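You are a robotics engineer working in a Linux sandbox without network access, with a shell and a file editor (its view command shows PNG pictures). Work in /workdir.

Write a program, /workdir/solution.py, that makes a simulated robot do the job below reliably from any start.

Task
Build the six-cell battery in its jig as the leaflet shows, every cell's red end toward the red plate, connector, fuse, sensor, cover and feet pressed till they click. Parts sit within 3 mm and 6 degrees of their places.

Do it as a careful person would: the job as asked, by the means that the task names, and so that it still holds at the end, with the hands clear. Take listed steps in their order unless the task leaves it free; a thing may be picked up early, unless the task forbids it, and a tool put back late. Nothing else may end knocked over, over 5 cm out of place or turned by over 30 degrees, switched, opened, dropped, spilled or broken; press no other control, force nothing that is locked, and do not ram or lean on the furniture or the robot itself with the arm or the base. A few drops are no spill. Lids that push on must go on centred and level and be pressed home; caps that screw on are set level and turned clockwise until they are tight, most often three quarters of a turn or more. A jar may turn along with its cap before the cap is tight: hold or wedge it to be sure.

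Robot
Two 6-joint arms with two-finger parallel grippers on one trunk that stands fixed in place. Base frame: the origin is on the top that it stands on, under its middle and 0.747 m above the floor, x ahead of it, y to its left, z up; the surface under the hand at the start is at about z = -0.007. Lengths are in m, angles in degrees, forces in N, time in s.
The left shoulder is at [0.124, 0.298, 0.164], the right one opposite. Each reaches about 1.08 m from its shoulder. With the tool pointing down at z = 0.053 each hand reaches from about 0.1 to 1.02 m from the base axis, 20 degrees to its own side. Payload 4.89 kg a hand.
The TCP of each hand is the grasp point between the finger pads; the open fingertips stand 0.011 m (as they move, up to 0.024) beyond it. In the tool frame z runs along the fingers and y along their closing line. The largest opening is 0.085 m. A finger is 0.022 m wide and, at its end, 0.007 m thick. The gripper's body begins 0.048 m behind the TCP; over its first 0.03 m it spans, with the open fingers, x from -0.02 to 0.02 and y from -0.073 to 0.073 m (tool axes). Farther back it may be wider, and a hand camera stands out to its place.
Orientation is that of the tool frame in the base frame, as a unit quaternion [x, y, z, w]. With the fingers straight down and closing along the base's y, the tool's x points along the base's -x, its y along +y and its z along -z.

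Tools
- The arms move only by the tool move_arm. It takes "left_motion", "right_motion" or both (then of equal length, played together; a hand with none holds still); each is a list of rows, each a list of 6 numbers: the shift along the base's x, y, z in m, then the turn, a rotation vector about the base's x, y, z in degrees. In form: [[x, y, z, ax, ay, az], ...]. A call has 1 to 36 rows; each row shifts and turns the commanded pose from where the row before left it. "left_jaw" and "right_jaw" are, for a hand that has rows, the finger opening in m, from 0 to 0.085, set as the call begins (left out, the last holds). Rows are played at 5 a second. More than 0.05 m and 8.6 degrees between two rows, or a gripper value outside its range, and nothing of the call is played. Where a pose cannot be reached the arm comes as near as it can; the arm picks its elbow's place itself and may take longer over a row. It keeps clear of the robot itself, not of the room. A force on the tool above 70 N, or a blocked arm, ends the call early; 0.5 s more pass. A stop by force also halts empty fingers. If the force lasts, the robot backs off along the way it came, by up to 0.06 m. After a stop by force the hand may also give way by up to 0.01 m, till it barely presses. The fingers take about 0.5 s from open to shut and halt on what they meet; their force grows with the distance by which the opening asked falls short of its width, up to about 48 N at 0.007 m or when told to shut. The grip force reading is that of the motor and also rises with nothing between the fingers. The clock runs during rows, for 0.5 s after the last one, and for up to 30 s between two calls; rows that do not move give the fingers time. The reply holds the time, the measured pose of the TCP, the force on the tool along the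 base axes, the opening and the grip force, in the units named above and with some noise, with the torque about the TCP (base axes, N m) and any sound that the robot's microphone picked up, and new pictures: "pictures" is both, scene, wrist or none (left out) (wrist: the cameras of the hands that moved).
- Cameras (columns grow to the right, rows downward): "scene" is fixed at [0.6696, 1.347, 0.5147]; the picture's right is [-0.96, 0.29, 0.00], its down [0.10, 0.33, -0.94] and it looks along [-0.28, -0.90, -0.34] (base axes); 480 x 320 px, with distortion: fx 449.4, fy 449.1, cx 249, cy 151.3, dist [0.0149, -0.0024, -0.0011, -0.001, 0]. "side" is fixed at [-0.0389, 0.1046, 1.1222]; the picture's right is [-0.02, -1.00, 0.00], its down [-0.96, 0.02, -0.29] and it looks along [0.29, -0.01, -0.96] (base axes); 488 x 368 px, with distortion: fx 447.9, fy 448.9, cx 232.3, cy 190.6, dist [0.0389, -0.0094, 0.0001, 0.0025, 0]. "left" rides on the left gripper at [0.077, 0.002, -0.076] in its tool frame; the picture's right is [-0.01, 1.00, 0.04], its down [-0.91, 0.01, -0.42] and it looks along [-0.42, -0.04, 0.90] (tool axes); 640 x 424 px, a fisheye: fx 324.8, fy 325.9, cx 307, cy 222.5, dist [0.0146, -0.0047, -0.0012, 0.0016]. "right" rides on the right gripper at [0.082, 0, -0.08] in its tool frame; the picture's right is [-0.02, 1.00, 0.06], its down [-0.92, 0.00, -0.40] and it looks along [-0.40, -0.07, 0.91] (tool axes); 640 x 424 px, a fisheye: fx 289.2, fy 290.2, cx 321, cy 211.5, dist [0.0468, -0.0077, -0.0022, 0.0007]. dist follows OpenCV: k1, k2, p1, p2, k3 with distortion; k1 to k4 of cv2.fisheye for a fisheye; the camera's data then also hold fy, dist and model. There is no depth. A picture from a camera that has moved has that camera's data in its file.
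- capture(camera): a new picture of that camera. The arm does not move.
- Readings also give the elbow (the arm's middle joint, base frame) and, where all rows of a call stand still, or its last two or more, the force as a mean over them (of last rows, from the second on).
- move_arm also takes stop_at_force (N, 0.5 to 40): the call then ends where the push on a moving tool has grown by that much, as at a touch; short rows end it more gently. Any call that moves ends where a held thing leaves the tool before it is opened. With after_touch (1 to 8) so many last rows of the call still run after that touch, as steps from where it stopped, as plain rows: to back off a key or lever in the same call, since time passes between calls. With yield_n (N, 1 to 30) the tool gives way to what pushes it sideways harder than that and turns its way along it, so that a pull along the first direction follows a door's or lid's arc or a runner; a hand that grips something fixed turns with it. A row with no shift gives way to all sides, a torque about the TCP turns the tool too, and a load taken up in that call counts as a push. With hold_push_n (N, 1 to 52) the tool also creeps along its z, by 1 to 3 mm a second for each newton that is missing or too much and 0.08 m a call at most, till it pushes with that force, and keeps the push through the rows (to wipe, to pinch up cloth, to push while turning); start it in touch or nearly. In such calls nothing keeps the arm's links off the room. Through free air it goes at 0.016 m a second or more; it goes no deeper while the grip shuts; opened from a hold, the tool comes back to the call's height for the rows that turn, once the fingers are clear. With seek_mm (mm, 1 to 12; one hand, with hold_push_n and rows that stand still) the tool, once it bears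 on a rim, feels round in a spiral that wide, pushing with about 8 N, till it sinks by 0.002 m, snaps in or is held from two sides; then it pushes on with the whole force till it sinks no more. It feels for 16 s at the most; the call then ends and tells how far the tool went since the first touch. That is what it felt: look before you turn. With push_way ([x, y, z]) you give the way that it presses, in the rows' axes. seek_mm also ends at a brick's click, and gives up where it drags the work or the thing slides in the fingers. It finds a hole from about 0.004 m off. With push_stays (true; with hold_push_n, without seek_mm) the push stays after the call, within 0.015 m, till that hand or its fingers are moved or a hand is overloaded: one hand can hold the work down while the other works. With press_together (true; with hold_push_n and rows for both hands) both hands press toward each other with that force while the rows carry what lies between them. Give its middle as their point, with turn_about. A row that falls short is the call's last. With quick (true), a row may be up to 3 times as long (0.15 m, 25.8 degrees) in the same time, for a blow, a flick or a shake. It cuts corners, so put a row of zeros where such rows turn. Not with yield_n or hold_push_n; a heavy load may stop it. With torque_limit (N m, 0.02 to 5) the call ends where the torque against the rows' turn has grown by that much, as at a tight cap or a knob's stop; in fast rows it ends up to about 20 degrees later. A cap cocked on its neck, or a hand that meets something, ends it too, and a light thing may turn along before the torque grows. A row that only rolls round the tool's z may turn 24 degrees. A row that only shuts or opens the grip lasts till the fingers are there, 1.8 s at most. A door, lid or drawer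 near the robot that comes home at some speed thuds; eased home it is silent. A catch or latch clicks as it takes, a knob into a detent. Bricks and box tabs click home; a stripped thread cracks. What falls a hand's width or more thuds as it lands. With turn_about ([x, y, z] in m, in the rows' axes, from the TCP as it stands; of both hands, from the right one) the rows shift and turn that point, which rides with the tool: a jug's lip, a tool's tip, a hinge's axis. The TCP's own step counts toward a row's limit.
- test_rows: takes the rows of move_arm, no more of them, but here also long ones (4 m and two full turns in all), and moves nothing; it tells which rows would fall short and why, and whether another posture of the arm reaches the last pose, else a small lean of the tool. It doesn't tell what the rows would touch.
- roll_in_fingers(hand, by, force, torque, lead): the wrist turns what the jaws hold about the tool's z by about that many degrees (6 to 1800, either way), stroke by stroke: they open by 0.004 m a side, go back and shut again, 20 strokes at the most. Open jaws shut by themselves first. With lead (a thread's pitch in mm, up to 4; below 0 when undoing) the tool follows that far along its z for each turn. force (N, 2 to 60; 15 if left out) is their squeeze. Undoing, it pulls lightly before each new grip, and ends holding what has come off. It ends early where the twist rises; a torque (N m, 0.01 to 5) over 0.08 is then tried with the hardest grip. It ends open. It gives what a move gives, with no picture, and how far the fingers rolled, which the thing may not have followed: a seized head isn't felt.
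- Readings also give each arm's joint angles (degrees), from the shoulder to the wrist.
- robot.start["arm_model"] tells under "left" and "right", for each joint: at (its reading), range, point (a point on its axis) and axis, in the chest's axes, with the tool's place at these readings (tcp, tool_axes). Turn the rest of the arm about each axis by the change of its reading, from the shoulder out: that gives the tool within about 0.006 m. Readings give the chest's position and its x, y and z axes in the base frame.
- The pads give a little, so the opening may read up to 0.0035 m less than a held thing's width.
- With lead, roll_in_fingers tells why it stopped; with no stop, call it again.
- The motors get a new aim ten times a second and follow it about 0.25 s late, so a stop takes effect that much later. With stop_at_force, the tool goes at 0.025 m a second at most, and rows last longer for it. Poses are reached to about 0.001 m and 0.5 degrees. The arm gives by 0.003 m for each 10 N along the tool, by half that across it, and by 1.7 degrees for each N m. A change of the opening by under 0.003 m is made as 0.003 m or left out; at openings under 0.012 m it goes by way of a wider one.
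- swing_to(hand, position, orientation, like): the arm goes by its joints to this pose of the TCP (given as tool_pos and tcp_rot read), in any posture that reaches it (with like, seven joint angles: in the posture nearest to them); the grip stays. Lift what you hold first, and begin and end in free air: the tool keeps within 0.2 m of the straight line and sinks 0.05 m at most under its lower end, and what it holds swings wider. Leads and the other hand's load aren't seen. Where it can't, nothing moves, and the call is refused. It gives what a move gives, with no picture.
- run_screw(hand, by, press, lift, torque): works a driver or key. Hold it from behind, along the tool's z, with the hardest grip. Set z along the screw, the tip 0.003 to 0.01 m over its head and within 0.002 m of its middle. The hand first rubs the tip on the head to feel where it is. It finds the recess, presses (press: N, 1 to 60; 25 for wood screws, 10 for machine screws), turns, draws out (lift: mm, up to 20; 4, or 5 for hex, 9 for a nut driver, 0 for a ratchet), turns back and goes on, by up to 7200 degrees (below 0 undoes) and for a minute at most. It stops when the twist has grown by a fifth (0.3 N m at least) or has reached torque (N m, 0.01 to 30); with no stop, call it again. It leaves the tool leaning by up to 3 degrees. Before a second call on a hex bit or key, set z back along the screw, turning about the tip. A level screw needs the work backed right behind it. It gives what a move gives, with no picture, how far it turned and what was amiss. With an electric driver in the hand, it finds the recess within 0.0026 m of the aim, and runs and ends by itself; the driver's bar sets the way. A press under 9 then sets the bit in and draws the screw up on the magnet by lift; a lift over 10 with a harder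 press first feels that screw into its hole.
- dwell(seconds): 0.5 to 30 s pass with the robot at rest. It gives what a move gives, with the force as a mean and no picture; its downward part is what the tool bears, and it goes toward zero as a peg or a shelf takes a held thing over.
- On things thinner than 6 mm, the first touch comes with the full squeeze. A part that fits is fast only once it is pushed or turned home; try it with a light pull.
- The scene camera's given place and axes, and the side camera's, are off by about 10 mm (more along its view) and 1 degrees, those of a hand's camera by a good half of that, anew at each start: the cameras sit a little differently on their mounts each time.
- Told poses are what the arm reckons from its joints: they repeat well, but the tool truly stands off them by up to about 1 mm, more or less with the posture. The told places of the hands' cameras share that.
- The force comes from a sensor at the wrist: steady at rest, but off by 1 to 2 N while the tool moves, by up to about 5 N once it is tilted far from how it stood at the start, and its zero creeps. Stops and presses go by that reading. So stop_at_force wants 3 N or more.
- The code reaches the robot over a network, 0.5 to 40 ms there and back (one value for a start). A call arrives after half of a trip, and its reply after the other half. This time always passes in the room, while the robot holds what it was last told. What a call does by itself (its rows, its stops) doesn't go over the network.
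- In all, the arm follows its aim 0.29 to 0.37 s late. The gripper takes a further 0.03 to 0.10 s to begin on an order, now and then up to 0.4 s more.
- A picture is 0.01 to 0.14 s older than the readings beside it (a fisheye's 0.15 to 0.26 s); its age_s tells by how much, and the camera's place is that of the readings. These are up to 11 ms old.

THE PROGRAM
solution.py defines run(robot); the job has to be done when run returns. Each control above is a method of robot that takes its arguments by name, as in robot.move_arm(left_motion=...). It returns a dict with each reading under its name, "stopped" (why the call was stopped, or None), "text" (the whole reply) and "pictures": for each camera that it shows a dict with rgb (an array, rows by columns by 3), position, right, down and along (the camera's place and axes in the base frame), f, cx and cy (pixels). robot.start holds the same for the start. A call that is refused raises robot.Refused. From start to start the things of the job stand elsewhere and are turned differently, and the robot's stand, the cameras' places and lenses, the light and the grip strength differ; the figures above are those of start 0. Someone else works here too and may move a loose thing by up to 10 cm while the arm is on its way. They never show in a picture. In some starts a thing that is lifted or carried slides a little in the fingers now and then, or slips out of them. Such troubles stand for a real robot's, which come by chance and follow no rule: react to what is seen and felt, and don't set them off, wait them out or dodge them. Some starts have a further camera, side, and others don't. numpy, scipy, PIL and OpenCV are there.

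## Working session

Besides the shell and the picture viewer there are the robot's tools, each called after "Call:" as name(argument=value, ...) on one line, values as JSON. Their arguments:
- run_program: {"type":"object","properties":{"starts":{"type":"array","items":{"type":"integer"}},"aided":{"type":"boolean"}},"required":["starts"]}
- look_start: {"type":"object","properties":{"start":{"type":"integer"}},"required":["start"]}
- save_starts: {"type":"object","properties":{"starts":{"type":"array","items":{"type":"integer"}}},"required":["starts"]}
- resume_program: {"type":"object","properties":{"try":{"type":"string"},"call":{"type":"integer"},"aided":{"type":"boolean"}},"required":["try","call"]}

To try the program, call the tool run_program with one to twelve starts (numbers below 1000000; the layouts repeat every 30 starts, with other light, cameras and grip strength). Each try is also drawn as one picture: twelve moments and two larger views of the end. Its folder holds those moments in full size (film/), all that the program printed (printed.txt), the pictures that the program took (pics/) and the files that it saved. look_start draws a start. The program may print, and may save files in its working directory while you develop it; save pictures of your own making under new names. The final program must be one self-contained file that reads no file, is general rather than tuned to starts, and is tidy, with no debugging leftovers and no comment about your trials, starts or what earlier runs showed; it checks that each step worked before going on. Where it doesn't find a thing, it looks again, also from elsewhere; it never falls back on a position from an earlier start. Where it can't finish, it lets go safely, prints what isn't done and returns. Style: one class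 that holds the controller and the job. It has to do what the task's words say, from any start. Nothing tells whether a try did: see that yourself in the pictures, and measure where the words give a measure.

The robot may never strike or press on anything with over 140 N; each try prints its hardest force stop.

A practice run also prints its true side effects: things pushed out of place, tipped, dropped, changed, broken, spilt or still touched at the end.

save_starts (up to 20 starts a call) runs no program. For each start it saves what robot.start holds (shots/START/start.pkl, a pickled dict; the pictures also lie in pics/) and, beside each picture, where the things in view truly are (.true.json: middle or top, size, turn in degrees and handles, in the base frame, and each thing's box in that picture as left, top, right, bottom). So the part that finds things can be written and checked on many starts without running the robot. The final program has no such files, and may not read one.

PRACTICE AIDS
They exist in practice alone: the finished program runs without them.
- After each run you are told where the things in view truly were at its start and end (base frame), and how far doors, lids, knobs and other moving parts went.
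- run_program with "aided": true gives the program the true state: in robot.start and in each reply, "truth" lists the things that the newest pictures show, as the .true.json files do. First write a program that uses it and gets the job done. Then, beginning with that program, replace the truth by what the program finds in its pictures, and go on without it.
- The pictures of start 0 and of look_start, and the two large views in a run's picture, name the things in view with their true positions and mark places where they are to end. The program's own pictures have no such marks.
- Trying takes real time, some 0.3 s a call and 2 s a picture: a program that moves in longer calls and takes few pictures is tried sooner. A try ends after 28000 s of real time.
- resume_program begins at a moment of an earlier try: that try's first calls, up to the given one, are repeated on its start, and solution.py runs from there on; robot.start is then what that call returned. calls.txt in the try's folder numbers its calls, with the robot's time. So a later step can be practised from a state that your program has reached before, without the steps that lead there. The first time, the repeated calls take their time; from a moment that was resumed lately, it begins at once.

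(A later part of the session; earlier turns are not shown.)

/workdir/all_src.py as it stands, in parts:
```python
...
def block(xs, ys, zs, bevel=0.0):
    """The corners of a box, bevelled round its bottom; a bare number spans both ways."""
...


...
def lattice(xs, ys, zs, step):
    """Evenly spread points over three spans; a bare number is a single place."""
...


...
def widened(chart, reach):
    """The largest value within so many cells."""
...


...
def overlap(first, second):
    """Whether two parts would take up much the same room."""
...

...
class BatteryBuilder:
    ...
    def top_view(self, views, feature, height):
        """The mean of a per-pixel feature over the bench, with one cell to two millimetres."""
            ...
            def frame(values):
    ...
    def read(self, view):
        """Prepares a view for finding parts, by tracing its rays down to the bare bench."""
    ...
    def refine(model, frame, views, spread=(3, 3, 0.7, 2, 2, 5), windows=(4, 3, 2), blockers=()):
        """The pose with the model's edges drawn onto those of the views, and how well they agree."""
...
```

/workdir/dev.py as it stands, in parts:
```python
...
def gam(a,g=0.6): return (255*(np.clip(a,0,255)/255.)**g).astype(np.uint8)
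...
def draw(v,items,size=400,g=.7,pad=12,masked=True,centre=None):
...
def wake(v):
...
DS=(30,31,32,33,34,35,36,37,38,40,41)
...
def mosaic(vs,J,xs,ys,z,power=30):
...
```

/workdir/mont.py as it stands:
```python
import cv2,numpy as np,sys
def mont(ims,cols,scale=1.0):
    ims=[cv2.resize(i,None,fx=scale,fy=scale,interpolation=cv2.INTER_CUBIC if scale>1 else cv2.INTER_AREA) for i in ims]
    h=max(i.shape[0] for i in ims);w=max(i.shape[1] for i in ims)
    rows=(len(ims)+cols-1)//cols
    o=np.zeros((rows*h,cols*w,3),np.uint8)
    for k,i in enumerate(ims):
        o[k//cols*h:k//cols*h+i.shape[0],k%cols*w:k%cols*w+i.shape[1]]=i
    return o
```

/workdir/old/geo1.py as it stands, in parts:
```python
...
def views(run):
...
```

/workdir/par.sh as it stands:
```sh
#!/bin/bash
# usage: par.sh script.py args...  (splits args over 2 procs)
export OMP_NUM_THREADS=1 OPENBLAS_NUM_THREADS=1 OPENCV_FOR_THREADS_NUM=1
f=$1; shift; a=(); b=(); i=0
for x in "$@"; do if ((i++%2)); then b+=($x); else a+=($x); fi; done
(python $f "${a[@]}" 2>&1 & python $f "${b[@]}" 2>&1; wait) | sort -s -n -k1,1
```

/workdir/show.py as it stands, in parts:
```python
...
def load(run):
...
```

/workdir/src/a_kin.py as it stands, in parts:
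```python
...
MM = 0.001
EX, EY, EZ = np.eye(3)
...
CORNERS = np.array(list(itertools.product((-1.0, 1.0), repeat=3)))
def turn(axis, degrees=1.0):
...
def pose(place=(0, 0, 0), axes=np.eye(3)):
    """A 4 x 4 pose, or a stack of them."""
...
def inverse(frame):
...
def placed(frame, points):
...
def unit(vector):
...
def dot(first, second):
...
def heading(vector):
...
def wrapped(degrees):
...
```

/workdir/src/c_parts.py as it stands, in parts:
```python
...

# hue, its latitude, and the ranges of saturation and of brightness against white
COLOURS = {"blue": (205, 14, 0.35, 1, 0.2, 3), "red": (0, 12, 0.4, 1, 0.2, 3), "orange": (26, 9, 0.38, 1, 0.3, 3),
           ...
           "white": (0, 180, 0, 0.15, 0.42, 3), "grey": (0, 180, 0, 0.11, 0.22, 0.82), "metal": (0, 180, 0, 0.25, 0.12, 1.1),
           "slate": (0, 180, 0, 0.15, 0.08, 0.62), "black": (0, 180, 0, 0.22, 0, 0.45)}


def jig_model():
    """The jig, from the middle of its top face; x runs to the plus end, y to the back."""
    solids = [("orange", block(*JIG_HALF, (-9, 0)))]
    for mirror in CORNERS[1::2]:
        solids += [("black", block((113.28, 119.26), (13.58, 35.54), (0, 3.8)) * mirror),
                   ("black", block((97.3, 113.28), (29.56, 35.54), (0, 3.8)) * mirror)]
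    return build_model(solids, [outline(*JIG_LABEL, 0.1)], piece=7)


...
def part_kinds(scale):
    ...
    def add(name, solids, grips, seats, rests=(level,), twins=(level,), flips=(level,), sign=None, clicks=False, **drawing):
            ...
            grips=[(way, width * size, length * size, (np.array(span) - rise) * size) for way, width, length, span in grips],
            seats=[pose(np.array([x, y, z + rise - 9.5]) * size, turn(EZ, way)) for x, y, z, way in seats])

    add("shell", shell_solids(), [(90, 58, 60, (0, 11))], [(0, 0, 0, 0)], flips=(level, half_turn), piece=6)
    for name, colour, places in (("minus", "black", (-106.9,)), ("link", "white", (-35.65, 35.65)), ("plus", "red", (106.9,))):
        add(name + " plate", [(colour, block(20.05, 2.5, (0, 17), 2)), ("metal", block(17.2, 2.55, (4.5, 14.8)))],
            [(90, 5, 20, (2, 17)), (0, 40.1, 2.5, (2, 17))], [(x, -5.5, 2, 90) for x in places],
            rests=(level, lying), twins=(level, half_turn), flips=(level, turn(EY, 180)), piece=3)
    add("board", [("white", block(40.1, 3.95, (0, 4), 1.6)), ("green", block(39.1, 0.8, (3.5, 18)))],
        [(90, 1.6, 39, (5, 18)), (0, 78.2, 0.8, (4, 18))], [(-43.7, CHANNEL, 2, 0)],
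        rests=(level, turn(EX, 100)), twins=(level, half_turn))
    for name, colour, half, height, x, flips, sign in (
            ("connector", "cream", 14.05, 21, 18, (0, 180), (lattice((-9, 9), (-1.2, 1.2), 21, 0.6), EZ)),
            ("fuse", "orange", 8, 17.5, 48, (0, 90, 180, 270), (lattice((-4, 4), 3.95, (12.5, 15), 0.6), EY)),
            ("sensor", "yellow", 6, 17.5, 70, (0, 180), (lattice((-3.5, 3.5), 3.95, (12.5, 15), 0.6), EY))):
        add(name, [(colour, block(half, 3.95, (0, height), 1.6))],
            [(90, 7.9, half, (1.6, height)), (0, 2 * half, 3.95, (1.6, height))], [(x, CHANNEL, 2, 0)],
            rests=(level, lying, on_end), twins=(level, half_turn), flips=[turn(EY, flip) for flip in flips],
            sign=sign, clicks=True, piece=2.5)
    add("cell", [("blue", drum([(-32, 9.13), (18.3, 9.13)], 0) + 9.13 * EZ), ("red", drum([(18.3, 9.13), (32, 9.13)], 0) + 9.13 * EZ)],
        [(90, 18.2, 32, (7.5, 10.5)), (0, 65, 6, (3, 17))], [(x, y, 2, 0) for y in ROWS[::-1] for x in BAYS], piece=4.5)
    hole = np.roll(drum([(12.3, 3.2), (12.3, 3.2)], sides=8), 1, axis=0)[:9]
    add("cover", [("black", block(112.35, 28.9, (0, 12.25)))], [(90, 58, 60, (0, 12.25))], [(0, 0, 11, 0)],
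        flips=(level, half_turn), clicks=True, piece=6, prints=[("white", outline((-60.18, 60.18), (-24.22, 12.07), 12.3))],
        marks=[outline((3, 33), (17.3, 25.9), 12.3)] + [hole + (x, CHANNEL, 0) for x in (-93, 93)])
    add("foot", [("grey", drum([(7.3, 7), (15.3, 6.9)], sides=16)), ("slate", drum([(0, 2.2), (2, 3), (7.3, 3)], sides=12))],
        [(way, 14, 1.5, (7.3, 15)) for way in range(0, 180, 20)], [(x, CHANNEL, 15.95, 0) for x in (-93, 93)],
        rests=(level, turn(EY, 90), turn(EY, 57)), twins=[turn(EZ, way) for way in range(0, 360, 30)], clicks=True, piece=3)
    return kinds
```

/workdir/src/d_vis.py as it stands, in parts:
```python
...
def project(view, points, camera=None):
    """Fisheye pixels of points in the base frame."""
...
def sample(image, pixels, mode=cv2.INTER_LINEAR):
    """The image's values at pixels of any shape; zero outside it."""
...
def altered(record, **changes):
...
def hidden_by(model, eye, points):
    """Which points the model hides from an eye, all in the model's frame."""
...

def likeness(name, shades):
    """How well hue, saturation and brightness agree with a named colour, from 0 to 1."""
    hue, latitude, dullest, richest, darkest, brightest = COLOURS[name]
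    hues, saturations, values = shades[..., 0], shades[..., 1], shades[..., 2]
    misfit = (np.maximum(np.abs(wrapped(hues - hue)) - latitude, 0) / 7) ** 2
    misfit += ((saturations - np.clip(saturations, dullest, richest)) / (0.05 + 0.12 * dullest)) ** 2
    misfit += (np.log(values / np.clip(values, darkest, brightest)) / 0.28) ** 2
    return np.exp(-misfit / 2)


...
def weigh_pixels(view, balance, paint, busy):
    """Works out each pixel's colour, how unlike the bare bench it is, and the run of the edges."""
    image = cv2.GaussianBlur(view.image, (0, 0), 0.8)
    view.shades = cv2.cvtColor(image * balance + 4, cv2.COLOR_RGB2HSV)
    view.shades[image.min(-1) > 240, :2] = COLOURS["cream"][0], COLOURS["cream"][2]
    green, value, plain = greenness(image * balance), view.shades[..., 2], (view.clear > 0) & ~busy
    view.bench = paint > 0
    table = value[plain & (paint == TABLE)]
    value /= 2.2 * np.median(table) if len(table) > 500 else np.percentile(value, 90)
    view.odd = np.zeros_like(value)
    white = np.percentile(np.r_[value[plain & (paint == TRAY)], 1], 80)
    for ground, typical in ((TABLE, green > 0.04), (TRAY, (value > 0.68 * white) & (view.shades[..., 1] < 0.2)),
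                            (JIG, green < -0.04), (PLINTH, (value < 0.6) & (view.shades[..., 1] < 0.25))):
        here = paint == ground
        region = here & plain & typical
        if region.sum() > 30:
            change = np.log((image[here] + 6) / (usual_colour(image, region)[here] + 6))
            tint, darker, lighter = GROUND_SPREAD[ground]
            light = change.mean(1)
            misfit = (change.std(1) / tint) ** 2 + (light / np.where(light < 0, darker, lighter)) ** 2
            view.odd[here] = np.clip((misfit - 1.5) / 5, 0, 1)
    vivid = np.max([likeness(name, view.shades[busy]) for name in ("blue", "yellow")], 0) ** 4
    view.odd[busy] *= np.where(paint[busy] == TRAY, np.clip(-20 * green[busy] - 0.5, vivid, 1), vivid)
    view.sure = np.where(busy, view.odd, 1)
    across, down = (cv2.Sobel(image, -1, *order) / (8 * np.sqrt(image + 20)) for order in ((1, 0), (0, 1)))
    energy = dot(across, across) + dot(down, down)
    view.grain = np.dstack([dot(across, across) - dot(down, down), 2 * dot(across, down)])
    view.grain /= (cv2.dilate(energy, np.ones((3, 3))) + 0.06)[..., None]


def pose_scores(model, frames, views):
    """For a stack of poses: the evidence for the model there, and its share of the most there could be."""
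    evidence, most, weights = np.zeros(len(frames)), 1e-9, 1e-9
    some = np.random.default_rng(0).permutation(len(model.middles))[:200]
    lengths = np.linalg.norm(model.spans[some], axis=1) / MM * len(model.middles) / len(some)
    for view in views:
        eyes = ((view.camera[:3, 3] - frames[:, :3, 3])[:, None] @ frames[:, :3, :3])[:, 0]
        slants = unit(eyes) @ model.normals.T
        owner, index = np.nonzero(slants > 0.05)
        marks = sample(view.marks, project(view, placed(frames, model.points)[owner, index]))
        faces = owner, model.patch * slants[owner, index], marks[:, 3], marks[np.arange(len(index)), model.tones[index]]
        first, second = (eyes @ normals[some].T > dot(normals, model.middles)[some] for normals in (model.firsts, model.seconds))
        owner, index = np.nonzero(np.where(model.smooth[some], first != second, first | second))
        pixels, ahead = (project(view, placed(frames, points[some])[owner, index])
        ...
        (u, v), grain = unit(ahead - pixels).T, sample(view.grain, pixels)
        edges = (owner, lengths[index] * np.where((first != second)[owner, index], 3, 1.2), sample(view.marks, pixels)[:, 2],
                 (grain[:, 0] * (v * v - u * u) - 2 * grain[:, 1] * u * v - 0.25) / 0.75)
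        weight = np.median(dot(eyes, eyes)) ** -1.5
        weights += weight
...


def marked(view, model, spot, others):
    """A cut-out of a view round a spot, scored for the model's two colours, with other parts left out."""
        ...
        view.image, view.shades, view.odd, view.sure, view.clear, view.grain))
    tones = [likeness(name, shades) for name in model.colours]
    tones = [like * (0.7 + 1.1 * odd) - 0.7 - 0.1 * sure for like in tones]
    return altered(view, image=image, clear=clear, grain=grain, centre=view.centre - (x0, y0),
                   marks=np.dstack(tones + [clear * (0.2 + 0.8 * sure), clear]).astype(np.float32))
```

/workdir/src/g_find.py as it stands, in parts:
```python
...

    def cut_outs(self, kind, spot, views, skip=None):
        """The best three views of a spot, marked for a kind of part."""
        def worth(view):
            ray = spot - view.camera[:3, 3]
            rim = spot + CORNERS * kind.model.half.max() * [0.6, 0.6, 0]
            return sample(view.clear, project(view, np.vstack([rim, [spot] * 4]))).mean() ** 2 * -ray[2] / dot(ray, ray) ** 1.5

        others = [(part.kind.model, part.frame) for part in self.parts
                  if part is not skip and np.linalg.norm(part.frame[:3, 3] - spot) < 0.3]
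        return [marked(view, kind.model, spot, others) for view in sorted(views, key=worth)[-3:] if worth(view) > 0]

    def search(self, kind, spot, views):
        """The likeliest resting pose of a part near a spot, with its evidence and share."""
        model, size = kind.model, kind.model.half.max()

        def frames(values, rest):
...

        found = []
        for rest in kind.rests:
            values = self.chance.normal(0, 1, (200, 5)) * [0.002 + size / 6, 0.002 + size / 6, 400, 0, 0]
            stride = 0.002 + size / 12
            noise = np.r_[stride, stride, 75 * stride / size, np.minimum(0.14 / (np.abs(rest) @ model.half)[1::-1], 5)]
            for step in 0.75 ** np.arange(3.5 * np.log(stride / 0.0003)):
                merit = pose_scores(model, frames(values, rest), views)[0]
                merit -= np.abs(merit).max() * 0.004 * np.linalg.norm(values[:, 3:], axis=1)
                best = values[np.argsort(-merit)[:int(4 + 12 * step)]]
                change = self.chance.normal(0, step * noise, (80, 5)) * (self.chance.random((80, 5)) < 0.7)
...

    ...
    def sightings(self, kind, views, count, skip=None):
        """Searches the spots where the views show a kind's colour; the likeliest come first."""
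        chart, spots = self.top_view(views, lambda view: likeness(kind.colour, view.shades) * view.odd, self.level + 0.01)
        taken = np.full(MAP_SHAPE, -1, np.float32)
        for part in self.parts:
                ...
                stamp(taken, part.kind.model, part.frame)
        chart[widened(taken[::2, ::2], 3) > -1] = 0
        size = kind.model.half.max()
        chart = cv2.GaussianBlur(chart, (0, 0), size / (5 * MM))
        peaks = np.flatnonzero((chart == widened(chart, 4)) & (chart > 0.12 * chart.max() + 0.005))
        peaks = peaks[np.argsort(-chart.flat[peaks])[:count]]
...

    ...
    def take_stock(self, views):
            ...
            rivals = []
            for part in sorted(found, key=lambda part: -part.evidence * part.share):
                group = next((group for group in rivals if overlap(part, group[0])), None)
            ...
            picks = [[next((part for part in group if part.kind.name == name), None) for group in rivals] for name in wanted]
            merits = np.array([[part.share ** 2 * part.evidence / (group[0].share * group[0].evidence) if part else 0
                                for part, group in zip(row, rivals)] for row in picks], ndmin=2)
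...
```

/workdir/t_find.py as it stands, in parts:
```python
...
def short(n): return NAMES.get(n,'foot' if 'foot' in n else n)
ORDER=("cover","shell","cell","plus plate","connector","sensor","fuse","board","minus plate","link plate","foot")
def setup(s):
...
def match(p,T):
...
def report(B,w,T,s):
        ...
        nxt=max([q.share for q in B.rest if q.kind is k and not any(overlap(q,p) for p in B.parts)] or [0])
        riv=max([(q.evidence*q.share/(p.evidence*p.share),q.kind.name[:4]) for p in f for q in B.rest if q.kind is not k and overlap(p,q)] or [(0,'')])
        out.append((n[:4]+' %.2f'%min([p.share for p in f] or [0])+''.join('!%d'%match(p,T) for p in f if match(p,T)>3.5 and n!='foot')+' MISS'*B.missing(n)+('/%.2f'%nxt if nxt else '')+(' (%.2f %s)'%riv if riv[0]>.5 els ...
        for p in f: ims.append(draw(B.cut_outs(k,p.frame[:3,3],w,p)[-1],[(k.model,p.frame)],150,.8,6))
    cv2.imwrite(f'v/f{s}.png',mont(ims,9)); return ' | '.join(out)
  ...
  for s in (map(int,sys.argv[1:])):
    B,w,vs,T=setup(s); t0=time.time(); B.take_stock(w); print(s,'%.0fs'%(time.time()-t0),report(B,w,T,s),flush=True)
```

```bash
cd /workdir && python - <<'E'
p='src/c_parts.py'; s=open(p).read()
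s=s.replace('''"black": (0, 180, 0, 0.22, 0, 0.45)}''','''"black": (0, 180, 0, 0.22, 0, 0.45), "paper": (0, 180, 0, 0.15, 0.72, 3)}''').replace('prints=[("white"','prints=[("paper"').replace('add("cover", [("black"','add("cover", [("slate"')
open(p,'w').write(s)
p='src/d_vis.py'; s=open(p).read()
a=s.index("    tones = [likeness"); b=s.index("    return altered(view, image=image")
s=s[:a]+'''    tones = [likeness(name, shades) * (1.8 if name == "paper" else 0.7 + 1.1 * odd) - 0.7 - 0.1 * sure for name in model.colours]
'''+s[b:]
open(p,'w').write(s)
p='src/g_find.py'; s=open(p).read()
s=s.replace("""            values = self.chance.normal(0, 1, (200, 5)) * [0.002 + size / 6, 0.002 + size / 6, 400, 0, 0]
            stride = 0.002 + size / 12
            noise = np.r_[stride, stride, 75 * stride / size, np.minimum(0.14 / (np.abs(rest) @ model.half)[1::-1], 5)]
""","""            half, stride = np.abs(rest) @ model.half, 0.002 + size / 12
            values = self.chance.uniform(-1, 1, (int(100 + 6000 * size), 5)) * np.r_[0.8 * half[:2], 180, 0, 0]
            values[:, :2] = (turn(values[:, 2:3] * EZ)[:, :2, :2] @ values[:, :2, None])[..., 0]
            noise = np.r_[stride, stride, 75 * stride / size, np.minimum(0.14 / half[1::-1], 5)]
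""").replace("widened(chart, 4)","widened(chart, 8)")
open(p,'w').write(s)
E
./par.sh t_find.py 30 31 32 33 34 35 36 37 38 40 41; python -c "
from mont import *
cv2.imwrite('v/a.png',mont([cv2.imread(f'v/f{s}.png') for s in (31,34,38,41)],1))"
```

```text
30 15s cove .91 | shel .58!14 | cell .51 | plus .52 | conn .55 | sens .59 | fuse .68 | boar .39 | minu .42/.29 | link .45 MISS/.14 | foot .43/.23
31 16s cove .60!35 | shel .62!8 (.69 cove) | cell .53 | plus .50 | conn .72 | sens .56 | fuse .73 | boar .42/.13 (.51 link) | minu .47/.32 | link .37!6!416/.36 (8.24 shel) | foot .47/.29
32 17s cove .81/.20 | shel .71 (.58 cove) | cell .61 | plus .40 | conn .45 | sens .62 | fuse .79 | boar .47 | minu .40 | link .45/.12 (.62 minu) | foot .44/.17
33 17s cove .79/.41 | shel .63 (.81 cove) | cell .69 | plus .46 | conn .59 | sens .56 | fuse .67 | boar .41 (1.29 cove) | minu .52/.19 | link .29!5!571 | foot .54/.15
34 15s cove .60!24 | shel .54!4 | cell .59 | plus .56 | conn .58 | sens .66 | fuse .70 | boar .20 (1.39 link) | minu .55!277/.48 (.63 link) | link .41!221 | foot .28/.31
35 17s cove .75/.51 | shel .69 | cell .60 | plus .58 | conn .56 | sens .63 | fuse .60 | boar .38 (.52 link) | minu .40 | link .46 | foot .39
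36 16s cove .80 | shel .70 (.54 cove) | cell .48 | plus .53 | conn .27 | sens .61 | fuse .58 | boar .44 | minu .45/.26 | link .44 (.79 minu) | foot .41/.19
37 16s cove .73/.52 | shel .66 | cell .59 | plus .53 | conn .54 | sens .64 | fuse .70 | boar .38 (1.00 minu) | minu .59 (.78 link) | link .55 (.54 minu) | foot .42 (7.83 cove)
38 18s cove .89/.48 | shel .64 | cell .53 | plus .33 | conn .25 (1.37 link) | sens .57 | fuse .37 | boar .29 (2.19 cove) | minu .51/.19 | link .32/.27 (.53 minu) | foot .34/.16
40 18s cove .82 | shel .71 | cell .51 | plus .43 | conn .26 (.63 link) | sens .67 | fuse .67 | boar .40 (.58 cove) | minu .30 | link .30 (.72 minu) | foot .49/.15 (1.69 cove)
41 17s cove .84 | shel .47 (.95 cove) | cell .64 | plus .48 | conn .74 | sens .69 | fuse .69 | boar .18 (1.45 link) | minu .43/.14 | link .16!590 (2.47 boar) | foot .34
```

View /workdir/v/a.png

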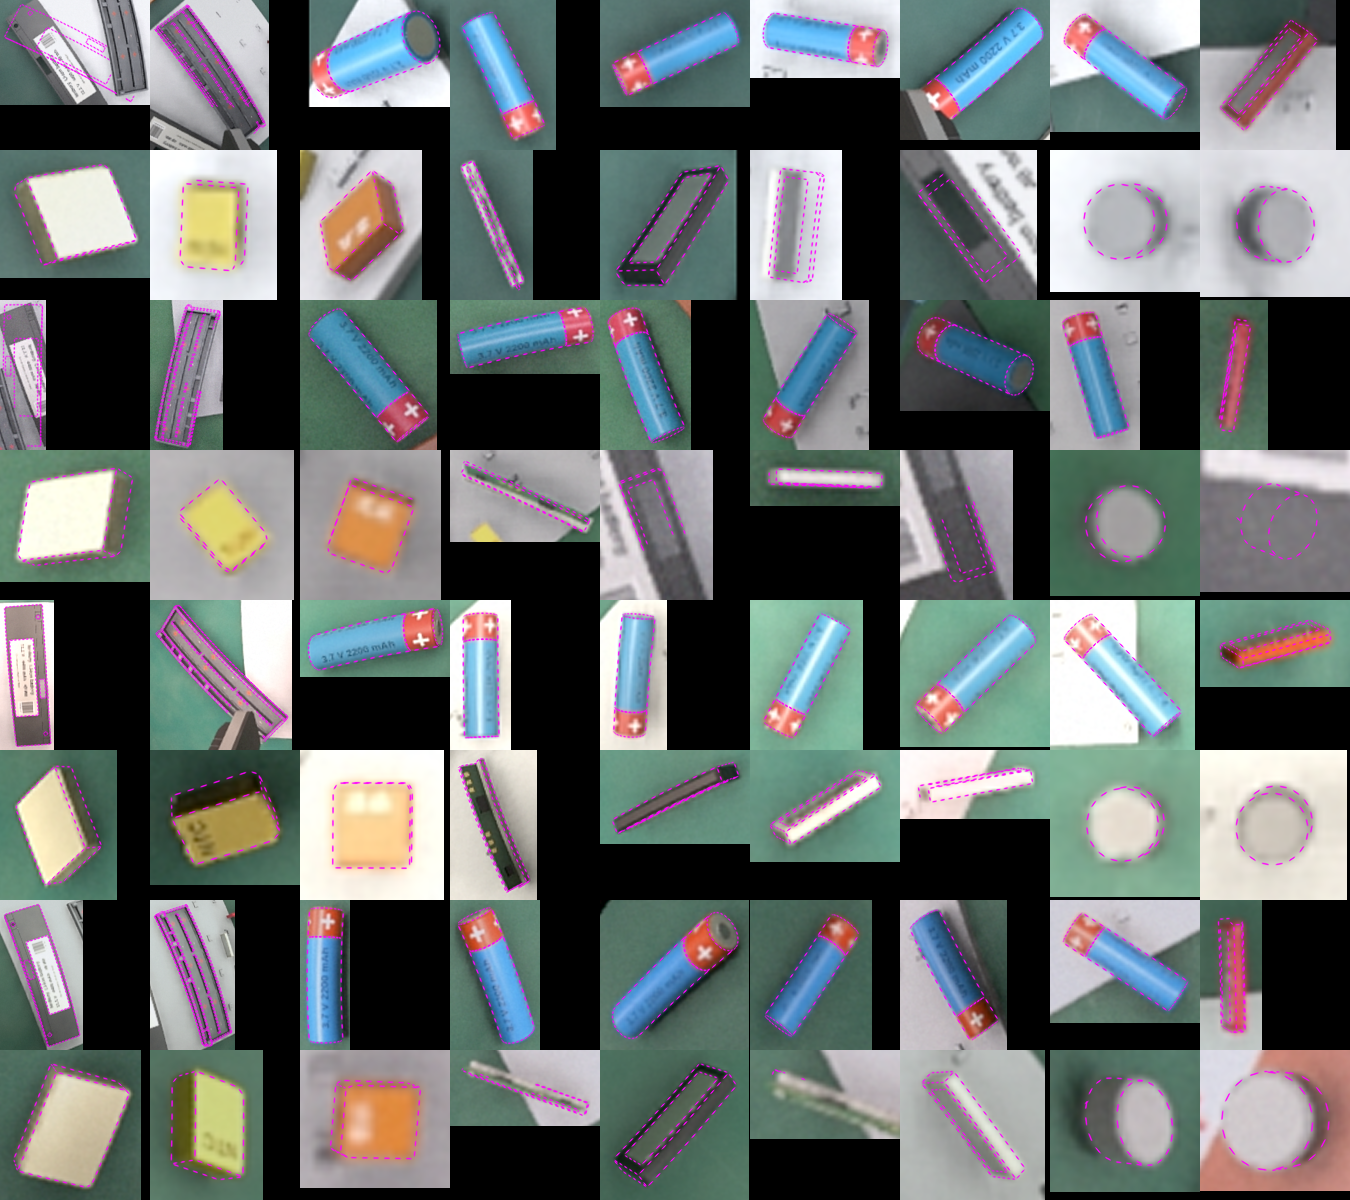

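```bash
cd /workdir && python - <<'E'
p='src/g_find.py'; s=open(p).read()
s=s.replace("""                merit = pose_scores(model, frames(values, rest), views)[0]
                merit -= np.abs(merit).max() * 0.004 * np.linalg.norm(values[:, 3:], axis=1)
""","""                trials = frames(values, rest)
                merit = pose_scores(model, trials, views)[0]
                merit -= np.abs(merit).max() * 0.015 * trials[:, 2, 3] / MM
""").replace("""< 0.7)
""","""< 0.7)
                change[::5, 2] += 180
""").replace("size / (5 * MM))","min(size / (5 * MM), 5))").replace("widened(chart, 8)","widened(chart, int(6 + 150 * size))")
s=s.replace("-part.evidence * part.share","-part.evidence").replace("part.share ** 2 * part.evidence / (group[0].share * group[0].evidence)","part.share * part.evidence / group[0].evidence")
open(p,'w').write(s)
p='src/c_parts.py'; s=open(p).read()
s=s.replace('''("green", block(39.1, 0.8, (3.5, 18)))]''','''("white", block(39.1, 0.8, (17.9, 18))),
                  ("green", block(39.1, 0.8, (3.5, 17.95)))]''')
open(p,'w').write(s)
E
cat > t2.py <<'E'
from t_find import *
for s in map(int,sys.argv[1:]):
    B,w,vs,T=setup(s); R=[]; ims=[]
    tr=placed(B.bench,lattice((.2,.43),(-.07,.14),.006,.01)); tv=np.concatenate([sample(v.shades,project(v,tr))[sample(v.clear,project(v,tr))>0,2] for v in w]); print(s,'tray',np.percentile(tv,(25,50,75)))
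    for n in ORDER:
        k=B.kinds[n]
        for t in [t for t in T if short(t['name'])==n]:
            c=np.array(t['centre']); cl=[B.read(wake(v)) for v in vs if len(v.tag)==2 and np.linalg.norm(c-v.tag[1])<.004]
            p=B.search(k,c,B.cut_outs(k,c,w+cl)); B.parts.append(p)
            if match(p,T)>3: print(s,n,match(p,T)); continue
            for far,V in enumerate((cl,w)):
              for v in sorted(V,key=lambda v:np.linalg.norm(v.camera[:3,3]-c))[:3]:
                eye=placed(inverse(p.frame),v.camera[:3,3]); m=k.model; ok=(unit(eye)@m.normals.T>.3)&~hidden_by(m,eye,m.points); px=project(v,placed(p.frame,m.points)); ok&=sample(v.clear,px)>0
                R+=[(s,n,m.colours[tn],up>.7,*sh,mx,np.median(tv)) for tn,sh,mx,up in zip(m.tones[ok],sample(v.shades,px[ok],cv2.INTER_NEAREST),sample(v.image,px[ok]).max(1),m.normals[ok]@p.frame[2,:3])]
            for v in cl:
                for a in ('image','shades','odd','sure','grain'): delattr(v,a)
    pickle.dump((R,[(p.kind.name,p.frame,p.share) for p in B.parts]),open(f'/tmp/st{s}.pkl','wb'))
E
cat > t3.py <<'E'
from dev import *
R=sum([pickle.load(open(f'/tmp/st{s}.pkl','rb'))[0] for s in DS],[])
for key in sorted(set(r[1:4] for r in R)):
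    A=np.array([(r[0],)+r[3:] for r in R if r[1:4]==key]); q=(5,25,50,75,95)
    if len(A)>20: print(*key,len(A),'s',np.percentile(A[:,3],q),'v',np.percentile(A[:,4],q),'v/tray',np.percentile(A[:,4]/A[:,6],q))
E
./par.sh t2.py 30 31 32 33 34 35 36 37 38 40 41; python t3.py
```

```text
30 tray [0.78 0.86 0.91]
31 tray [0.91 1.02 1.09]
31 shell 8.77604699475454
31 board 4.776375385865803
32 tray [0.87 0.94 1.  ]
33 tray [0.93 1.06 1.17]
33 shell 4.80744127669461
33 link plate 4.631839950558075
34 tray [0.7  0.76 0.8 ]
34 shell 8.07008640465676
34 board 4.283107150793599
35 tray [0.91 1.01 1.08]
35 shell 9.398186074692806
35 link plate 3.0651785890524974
36 tray [0.76 0.82 0.91]
36 shell 9.462006486936884
37 tray [0.72 0.78 0.83]
38 tray [0.64 0.71 0.81]
38 shell 7.134247802816766
40 tray [0.75 0.89 0.99]
41 tray [0.84 0.88 0.94]
41 shell 7.169934492064752
41 board 6.74630235509046
41 link plate 9.923178527073976
board green False 468 s [0.07 0.15 0.22 0.31 0.41] v [0.18 0.25 0.32 0.42 0.57] v/tray [0.21 0.3  0.38 0.46 0.62]
board green True 112 s [0.11 0.25 0.4  0.49 0.52] v [0.28 0.44 0.51 0.57 0.72] v/tray [0.35 0.54 0.62 0.7  0.87]
board white False 143 s [0.02 0.05 0.07 0.09 0.11] v [0.35 0.42 0.47 0.59 0.89] v/tray [0.41 0.5  0.58 0.66 1.02]
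board white True 366 s [0.03 0.05 0.07 0.1  0.3 ] v [0.33 0.47 0.57 0.75 0.95] v/tray [0.37 0.52 0.66 0.78 1.1 ]
cell blue False 3586 s [0.29 0.52 0.61 0.68 0.75] v [0.31 0.44 0.54 0.65 0.8 ] v/tray [0.36 0.52 0.63 0.73 0.86]
cell blue True 5655 s [0.43 0.56 0.63 0.68 0.75] v [0.5  0.66 0.78 0.9  1.05] v/tray [0.6  0.78 0.88 0.98 1.13]
cell red False 1248 s [0.06 0.19 0.42 0.57 0.74] v [0.29 0.42 0.55 0.69 0.92] v/tray [0.35 0.49 0.63 0.8  0.99]
cell red True 1581 s [0.17 0.39 0.57 0.66 0.76] v [0.53 0.71 0.83 0.96 1.12] v/tray [0.63 0.83 0.95 1.06 1.21]
connector cream False 353 s [0.08 0.18 0.22 0.26 0.34] v [0.3  0.41 0.47 0.57 0.77] v/tray [0.35 0.45 0.54 0.63 0.83]
connector cream True 1482 s [0.11 0.15 0.21 0.24 0.27] v [0.72 0.8  0.93 1.05 1.17] v/tray [0.81 0.98 1.05 1.15 1.33]
cover paper True 875 s [0.01 0.03 0.05 0.07 0.13] v [0.62 0.85 0.99 1.13 1.36] v/tray [0.75 0.98 1.13 1.24 1.47]
cover slate False 185 s [0.01 0.02 0.04 0.1  0.28] v [0.15 0.23 0.29 0.37 0.49] v/tray [0.18 0.24 0.31 0.41 0.58]
cover slate True 1467 s [0.01 0.01 0.02 0.03 0.05] v [0.21 0.3  0.36 0.42 0.61] v/tray [0.27 0.33 0.4  0.49 0.64]
foot grey False 325 s [0.01 0.03 0.04 0.07 0.18] v [0.19 0.31 0.37 0.47 0.66] v/tray [0.24 0.35 0.42 0.5  0.65]
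foot grey True 616 s [0.01 0.02 0.03 0.05 0.07] v [0.34 0.52 0.67 0.75 0.82] v/tray [0.42 0.63 0.71 0.81 0.87]
fuse orange False 297 s [0.19 0.36 0.57 0.71 0.83] v [0.3  0.4  0.51 0.6  0.79] v/tray [0.35 0.49 0.59 0.74 0.91]
fuse orange True 1414 s [0.22 0.44 0.57 0.68 0.78] v [0.57 0.76 0.86 0.97 1.22] v/tray [0.71 0.88 1.   1.17 1.37]
link plate metal False 507 s [0.02 0.04 0.1  0.14 0.19] v [0.26 0.32 0.4  0.54 0.67] v/tray [0.31 0.36 0.52 0.63 0.76]
link plate white False 687 s [0.02 0.06 0.08 0.12 0.17] v [0.32 0.42 0.6  0.77 1.01] v/tray [0.36 0.49 0.69 0.86 1.16]
link plate white True 506 s [0.02 0.04 0.07 0.09 0.13] v [0.65 0.8  0.9  1.   1.15] v/tray [0.76 0.93 1.06 1.16 1.33]
minus plate black False 350 s [0.02 0.07 0.17 0.29 0.39] v [0.08 0.14 0.2  0.26 0.35] v/tray [0.1  0.17 0.22 0.29 0.4 ]
minus plate black True 202 s [0.01 0.02 0.03 0.08 0.22] v [0.15 0.21 0.28 0.34 0.47] v/tray [0.19 0.27 0.32 0.4  0.53]
minus plate metal False 186 s [0.09 0.12 0.17 0.22 0.27] v [0.12 0.22 0.26 0.33 0.4 ] v/tray [0.16 0.24 0.28 0.39 0.52]
plus plate metal False 219 s [0.02 0.06 0.13 0.19 0.36] v [0.27 0.32 0.39 0.49 0.59] v/tray [0.37 0.42 0.47 0.56 0.68]
plus plate red False 416 s [0.16 0.37 0.51 0.61 0.7 ] v [0.25 0.39 0.56 0.68 0.85] v/tray [0.3  0.47 0.63 0.77 0.97]
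plus plate red True 274 s [0.44 0.54 0.62 0.67 0.81] v [0.51 0.63 0.74 0.85 1.  ] v/tray [0.64 0.79 0.87 0.98 1.22]
sensor yellow False 527 s [0.36 0.5  0.6  0.7  0.79] v [0.24 0.33 0.46 0.59 0.75] v/tray [0.29 0.39 0.5  0.71 0.88]
sensor yellow True 1544 s [0.42 0.52 0.59 0.68 0.79] v [0.61 0.8  0.87 0.95 1.08] v/tray [0.69 0.92 1.02 1.1  1.27]
shell slate False 52 s [0.04 0.06 0.07 0.08 0.09] v [0.15 0.2  0.29 0.36 0.44] v/tray [0.19 0.25 0.37 0.46 0.57]
shell slate True 322 s [0.02 0.05 0.07 0.09 0.22] v [0.24 0.39 0.46 0.54 0.65] v/tray [0.3  0.45 0.53 0.62 0.8 ]
```

```bash
cd /workdir && python - <<'E'
p='src/c_parts.py'; s=open(p).read()
a=s.index('# hue, its'); b=s.index('def jig_model')
s=s[:a]+'''# hue, its latitude, and the ranges of saturation and of brightness on a face that looks up
COLOURS = {"blue": (205, 14, 0.35, 1, 0.35, 3), "red": (0, 12, 0.4, 1, 0.35, 3), "orange": (26, 9, 0.35, 1, 0.5, 3),
           "yellow": (54, 12, 0.45, 1, 0.45, 3), "cream": (55, 22, 0.13, 0.34, 0.65, 3), "green": (128, 28, 0.14, 1, 0.2, 0.85),
           "white": (0, 180, 0, 0.15, 0.68, 3), "paper": (0, 180, 0, 0.15, 0.72, 3), "grey": (0, 180, 0, 0.11, 0.4, 0.9),
           "metal": (0, 180, 0, 0.25, 0.25, 1.15), "slate": (0, 180, 0, 0.15, 0.1, 0.62), "black": (0, 180, 0, 0.25, 0, 0.48)}
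SIDE_LIGHT = 0.55


'''+s[b:]
s=s.replace('''[("white", block(40.1, 3.95, (0, 4), 1.6)), ("white", block(39.1''','''[("grey", block(40.1, 3.95, (0, 4), 1.6)), ("grey", block(39.1''')
open(p,'w').write(s)
p='src/d_vis.py'; s=open(p).read()
s=s.replace("def likeness(name, shades):","def likeness(name, shades, light=1.0):").replace("shades[..., 1], shades[..., 2]\n","shades[..., 1], shades[..., 2] / light\n")
a=s.index("    tones = [likeness"); 
s=s[:a]+'''    tones = [likeness(name, shades, light) * np.maximum(0.7 + 1.1 * odd, 1.3 * (name == "paper")) - 0.7 - 0.1 * sure
             for light in (SIDE_LIGHT, 1.0) for name in model.colours]
    return altered(view, image=image, clear=clear, centre=view.centre - (x0, y0), marks=np.float32(np.dstack(tones)),
                   grain=np.float32(np.dstack([grain, clear * (0.2 + 0.8 * sure)])))
'''
s=s.replace("""        marks = sample(view.marks, project(view, placed(frames, model.points)[owner, index]))
        faces = owner, model.patch * slants[owner, index], marks[:, 3], marks[np.arange(len(index)), model.tones[index]]
""","""        pixels = project(view, placed(frames, model.points)[owner, index])
        tones = (model.tones + 2 * (frames[:, 2, :3] @ model.normals.T > 0.7))[owner, index]
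        faces = owner, model.patch * slants[owner, index], sample(view.clear, pixels), np.choose(tones, sample(view.marks, pixels).T)
""").replace("sample(view.marks, pixels)[:, 2],","grain[:, 2],")
open(p,'w').write(s)
E
cat > t2.py <<'E'
from t_find import *
for s in map(int,sys.argv[1:]):
    B,w,vs,T=setup(s); ims=[]
    for n in ('cover','shell','board','link plate'):
        k=B.kinds[n]
        for t in [t for t in T if short(t['name'])==n]:
            c=np.array(t['centre']); V=B.cut_outs(k,c,w)
            p=B.search(k,c,V); B.parts.append(p)
            if match(p,T)<3: continue
            f=B.refine(k.model,pose(c,turn(EZ,t['yaw']+90*('plate' in n))),V)[0]; e,sh=pose_scores(k.model,f[None],V)
            print(s,n,'tilt',t['tilt'],'found',(p.frame[:3,3]-c)*1000,'dyaw %.0f'%wrapped(heading(p.frame[:3,0])-heading(f[:3,0])),'up',p.frame[2,:3],'%.0f %.2f'%(p.evidence,p.share),'true',(f[:3,3]-c)*1000,'%.0f %.2f'%(e[0],sh[0]))
            ims+=[draw(v,[(k.model,F)],150,.8,6) for F in (p.frame,f) for v in V]
    if ims: cv2.imwrite(f'v/g{s}.png',mont(ims,12))
E
rm -f v/g*; ./par.sh t2.py 30 31 32 33 34 35 36 37 38 40 41
```

```text
32 shell tilt 0 found [ 4.5   6.76 -0.13] dyaw 0 up [0.03 0.   1.  ] 10974 0.60 true [-0.16  0.42  0.37] 11811 0.64
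33 link plate tilt 0 found [ 1.1   4.38 -3.31] dyaw -1 up [0.03 1.   0.07] 488 0.38 true [-0.68 -0.77 -0.37] 368 0.35
33 link plate tilt 0 found [ 0.19  2.27 -5.84] dyaw -2 up [-0.03  1.   -0.02] 670 0.54 true [-0.5   0.54 -0.17] 625 0.49
34 board tilt 8 found [-0.37 -0.57 -4.09] dyaw 180 up [-0.04  0.06  1.  ] 373 0.17 true [0.13 0.29 0.23] 271 0.12
37 board tilt 0 found [ 2.29  3.3  -0.48] dyaw 180 up [-0.02  0.09  1.  ] 1041 0.40 true [ 0.43  0.05 -0.88] 1196 0.45
38 board tilt 0 found [-0.44  4.68  1.86] dyaw 180 up [-0.02 -0.3   0.95] 1093 0.36 true [0.89 0.72 0.46] 1063 0.37
40 board tilt 0 found [-0.15 -2.46 -1.76] dyaw -180 up [-0.01 -0.09  1.  ] 1292 0.45 true [ 0.22 -2.35 -1.69] 1143 0.41
41 shell tilt 0 found [-4.   -3.93  0.48] dyaw 9 up [-0.   -0.05  1.  ] 4906 0.27 true [ 0.31 -0.14 -0.39] 6322 0.35
```

```bash
cd /workdir && python - <<'E'
p='src/g_find.py'; s=open(p).read()
a=s.index('    def cut_outs'); b=s.index('    def search')
s=s[:a]+'''    def cut_outs(self, kind, spot, views, skip=None):
        """Up to three near views of a spot from different sides, marked for a kind of part."""
        points = np.vstack([spot + CORNERS * kind.model.half.max() * [0.6, 0.6, 0], [spot] * 4])
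        rays = np.array([view.camera[:3, 3] - spot for view in views])
        worth = np.array([sample(view.clear, project(view, points)).mean() ** 3 for view in views]) * rays[:, 2] / dot(rays, rays) ** 1.5
        others = [(part.kind.model, part.frame) for part in self.parts
                  if part is not skip and np.linalg.norm(part.frame[:3, 3] - spot) < 0.3]
        chosen = []
        while len(chosen) < 3 and worth.max() > 0:
            chosen.append(marked(views[worth.argmax()], kind.model, spot, others))
            worth *= np.minimum(np.linalg.norm(unit(rays) - unit(rays[worth.argmax()]), axis=1), 0.7)
        return chosen

'''+s[b:]
s=s.replace("0.75 ** np.arange(3.5 * np.log(stride / 0.0003))","np.geomspace(1, 0.0004 / stride, int(6 + 110 * size))").replace("widened(taken[::2, ::2], 3)","widened(taken[::2, ::2], 4)")
open(p,'w').write(s)
p='src/d_vis.py'; s=open(p).read()
s=s.replace("np.median(dot(eyes, eyes)) ** -1.5","1 / np.median(dot(eyes, eyes))")
open(p,'w').write(s)
p='t_find.py'; s=open(p).read()
s=s.replace("q.evidence*q.share/(p.evidence*p.share)","q.evidence/p.evidence").replace("riv[0]>.5","riv[0]>.8").replace("if q.kind is not k and overlap(p,q)","if q.kind is not k and overlap(p,q) and q.evidence<4*p.evidence").replace("w,p)[-1]","w,p)[0]")
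open(p,'w').write(s)
E
./par.sh t_find.py 30 31 32 33 34 35 36 37 38 40 41
```

```text
30 20s cove .85 | shel .61 | cell .51 | plus .53 | conn .69 | sens .58 | fuse .70 | boar .40 | minu .46/.16 | link .40 | foot .43
31 21s cove .72 | shel .60 | cell .60 | plus .49 | conn .49 | sens .56 | fuse .74 | boar .31 | minu .46 | link .34 | foot .35
32 21s cove .79/.13 | shel .64 | cell .59 | plus .38 | conn .45 | sens .61 | fuse .74 | boar .26/.15 | minu .41/.19 | link .42/.14 | foot .39
33 21s cove .66 | shel .61 (.83 cove) | cell .68 | plus .41 | conn .41 (.96 link) | sens .55 | fuse .67 | boar .46/.12 | minu .48 | link .24!3!558 | foot .47/.16
34 21s cove .82 | shel .49 | cell .58 | plus .57 | conn .50 | sens .65 | fuse .72 | boar .18!4 (.83 minu) | minu .49/.19 | link .40 | foot .41 MISS/.13
35 22s cove .67/.34 | shel .66 | cell .54 | plus .58 | conn .52 | sens .63 | fuse .60 | boar .36 | minu .42 | link .42 | foot .27
36 21s cove .72/.38 (.82 shel) | shel .67 | cell .46 | plus .53 | conn .29/.15 | sens .53 | fuse .63 | boar .29 | minu .49/.26 | link .49 | foot .43
37 21s cove .72/.34 | shel .64 | cell .59 | plus .52 | conn .58 | sens .64 | fuse .71 | boar .45 | minu .55 | link .55 | foot .39
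38 21s cove .76/.39 (.87 shel) | shel .61 | cell .52 | plus .25 | conn .37 (.91 link) | sens .46 | fuse .38 | boar .34 | minu .52/.17 | link .31 | foot .33
40 20s cove .73 | shel .65 | cell .48 | plus .47 | conn .00 MISS/.15 | sens .67 | fuse .62 | boar .38 | minu .23!5 | link .31/.28 | foot .45
41 19s cove .71 | shel .41!6 (1.00 cove) | cell .66 | plus .55 | conn .74 | sens .57 | fuse .72 | boar .23 | minu .40/.21 | link .46 | foot .34
```

```bash
cd /workdir && cat > t2.py <<'E'
from t_find import *
ims=[]
for s,n in ((33,'link plate'),(40,'connector'),(34,'foot'),(40,'minus plate')):
    B,w,vs,T=setup(s); k=B.kinds[n]
    C=[np.array(t['centre']) for t in T if short(t['name'])==n]; print(s,C)
    if n=='foot':
        c,_=B.top_view(w,lambda v:v.odd,B.level+.01); m=mosaic(w,B.jig,np.arange(-.62,.62,.001),np.arange(.38,-.27,-.001),0); cv2.imwrite('v/b.png',gam(m[:,:,::-1],.8))
    for c in C:
        V=B.cut_outs(k,c,w); p=B.search(k,c,V); print(p.share,p.evidence)
        for v in V: ims+=[draw(v,[(k.model,p.frame)],130,1,6),draw(altered(v,image=(v.marks[...,[2,0,1]]+1)*127),[],130,1,6,centre=(k.model,p.frame))]
cv2.imwrite('v/a.png',mont([mont(ims,12),cv2.imread('v/b.png')],1)[np.r_[0:260,650:1300]])
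E
python t2.py
```

```text
33 [array([0.29, 0.32, 0.01]), array([0.31, 0.16, 0.01])]
0.34843058820961453 440.0565151342884
0.3880857992412113 423.47914549580594
40 [array([ 0.4 , -0.06, -0.01])]
0.1469385820335857 144.60645662418153
34 []
40 [array([ 0.07, -0.04,  0.  ])]
0.22503645330549574 295.9163766695948
```

View /workdir/v/a.png

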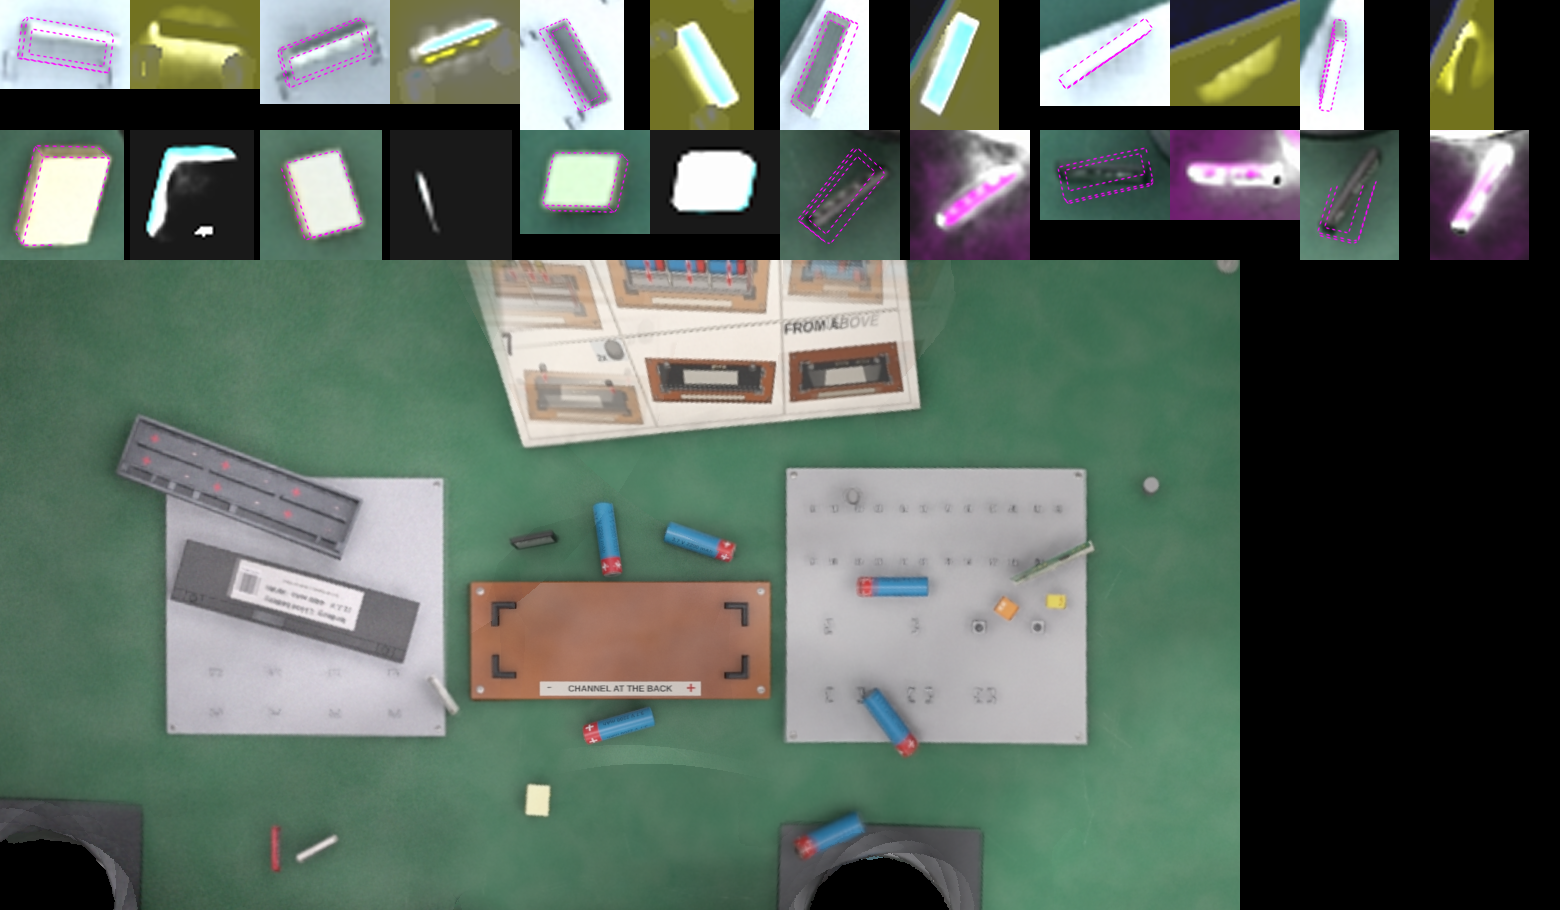

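```bash
cd /workdir && python - <<'E'
p='src/d_vis.py'; s=open(p).read()
s=s.replace('''view.shades[image.min(-1) > 240, :2] = COLOURS["cream"][0], COLOURS["cream"][2]''','''bleached = (image.max(-1) > 220) & (view.shades[..., 1] < 0.17) | (image.min(-1) > 220)
    view.shades[bleached, :2] = COLOURS["cream"][0], 0.11''')
open(p,'w').write(s)
p='src/g_find.py'; s=open(p).read()
s=s.replace('''        chart, spots = self.top_view(views, lambda view: likeness(kind.colour, view.shades) * view.odd, self.level + 0.01)
''','''        def hint(view):
            like = np.maximum(likeness(kind.colour, view.shades), likeness(kind.colour, view.shades, SIDE_LIGHT))
            return like * np.maximum(view.odd, 0.7 * dot(view.grain, view.grain) * view.sure * view.bench)

        chart, spots = self.top_view(views, hint, self.level + 0.01)
''').replace("0.12 * chart.max() + 0.005","0.06 * chart.max() + 0.005")
open(p,'w').write(s)
p='t_find.py'; s=open(p).read()
s=s.replace("t0=time.time(); B.take","w+=[B.read(wake(v)) for v in vs if v.tag[0]=='tray' and os.environ.get('TRAY')]; t0=time.time(); B.take")
open(p,'w').write(s)
E
./par.sh t_find.py 30 31 32 33 34 35 36 37 38 40 41; TRAY=1 ./par.sh t_find.py 33 34 36 41
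```

```text
30 22s cove .85 | shel .61 | cell .52 | plus .53 | conn .67 | sens .58 | fuse .70 | boar .40 | minu .46/.16 | link .41 | foot .44
31 23s cove .72 | shel .60 | cell .60 | plus .49 | conn .66 | sens .56 | fuse .74 | boar .37 | minu .46 | link .34 | foot .35
32 24s cove .79 | shel .64 | cell .58 | plus .38 | conn .44 | sens .61 | fuse .74 | boar .17!540 (3.28 cove) | minu .43/.20 | link .42/.28 | foot .38
33 23s cove .66 | shel .61 (.83 cove) | cell .68 | plus .41 | conn .70 | sens .55 | fuse .68 | boar .45 | minu .48/.14 | link .28!3!571 | foot .47/.17
34 23s cove .82 | shel .49 | cell .56 | plus .57 | conn .69 | sens .65 | fuse .71 | boar .18!4 (.82 minu) | minu .49/.19 | link .47/.12 | foot .41 MISS/.12
35 24s cove .67/.34 | shel .66 | cell .54 | plus .58 | conn .53 | sens .62 | fuse .60 | boar .40 | minu .42 | link .42 | foot .27
36 21s cove .72/.38 (.82 shel) | shel .67 | cell .46 | plus .53 | conn .27/.20 | sens .54 | fuse .61 | boar .25!5 | minu .49/.23 | link .55 | foot .40
37 22s cove .72/.34 | shel .64 | cell .59 | plus .52 | conn .58 | sens .64 | fuse .71 | boar .46 | minu .55/.31 | link .53 | foot .39
38 22s cove .76/.39 (.87 shel) | shel .61 | cell .52 | plus .25 | conn .64 | sens .47 | fuse .38 | boar .34 | minu .52/.23 | link .31 | foot .32
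40 23s cove .74 | shel .65 | cell .49 | plus .47 | conn .72 | sens .67 | fuse .65 | boar .36 | minu .23!5 (1.04 boar) | link .29 | foot .44 (.83 link)
41 24s cove .69 | shel .30!5 (1.06 cove) | cell .66 | plus .55 | conn .74 | sens .58 | fuse .69 | boar .23 | minu .40/.22 | link .47 | foot .34
33 27s cove .72 | shel .67 | cell .67 | plus .63 | conn .71 | sens .43 | fuse .66 | boar .32!6 | minu .48/.13 | link .25!558 | foot .52/.17 (1.03 link)
34 27s cove .81 | shel .60 | cell .61 | plus .57 | conn .67 | sens .70 | fuse .79 | boar .21 | minu .49 | link .45 | foot .35 MISS
36 27s cove .78/.41 | shel .66!7/.37 | cell .50 | plus .56 | conn .47/.22 | sens .54 | fuse .67 | boar .28 | minu .48/.27 | link .42 (3.37 cove) | foot .42
41 27s cove .77/.38 | shel .54!4/.36 | cell .66 | plus .52 | conn .74 | sens .58 | fuse .77 | boar .19!4 | minu .40/.14 | link .44 | foot .34/.17
```

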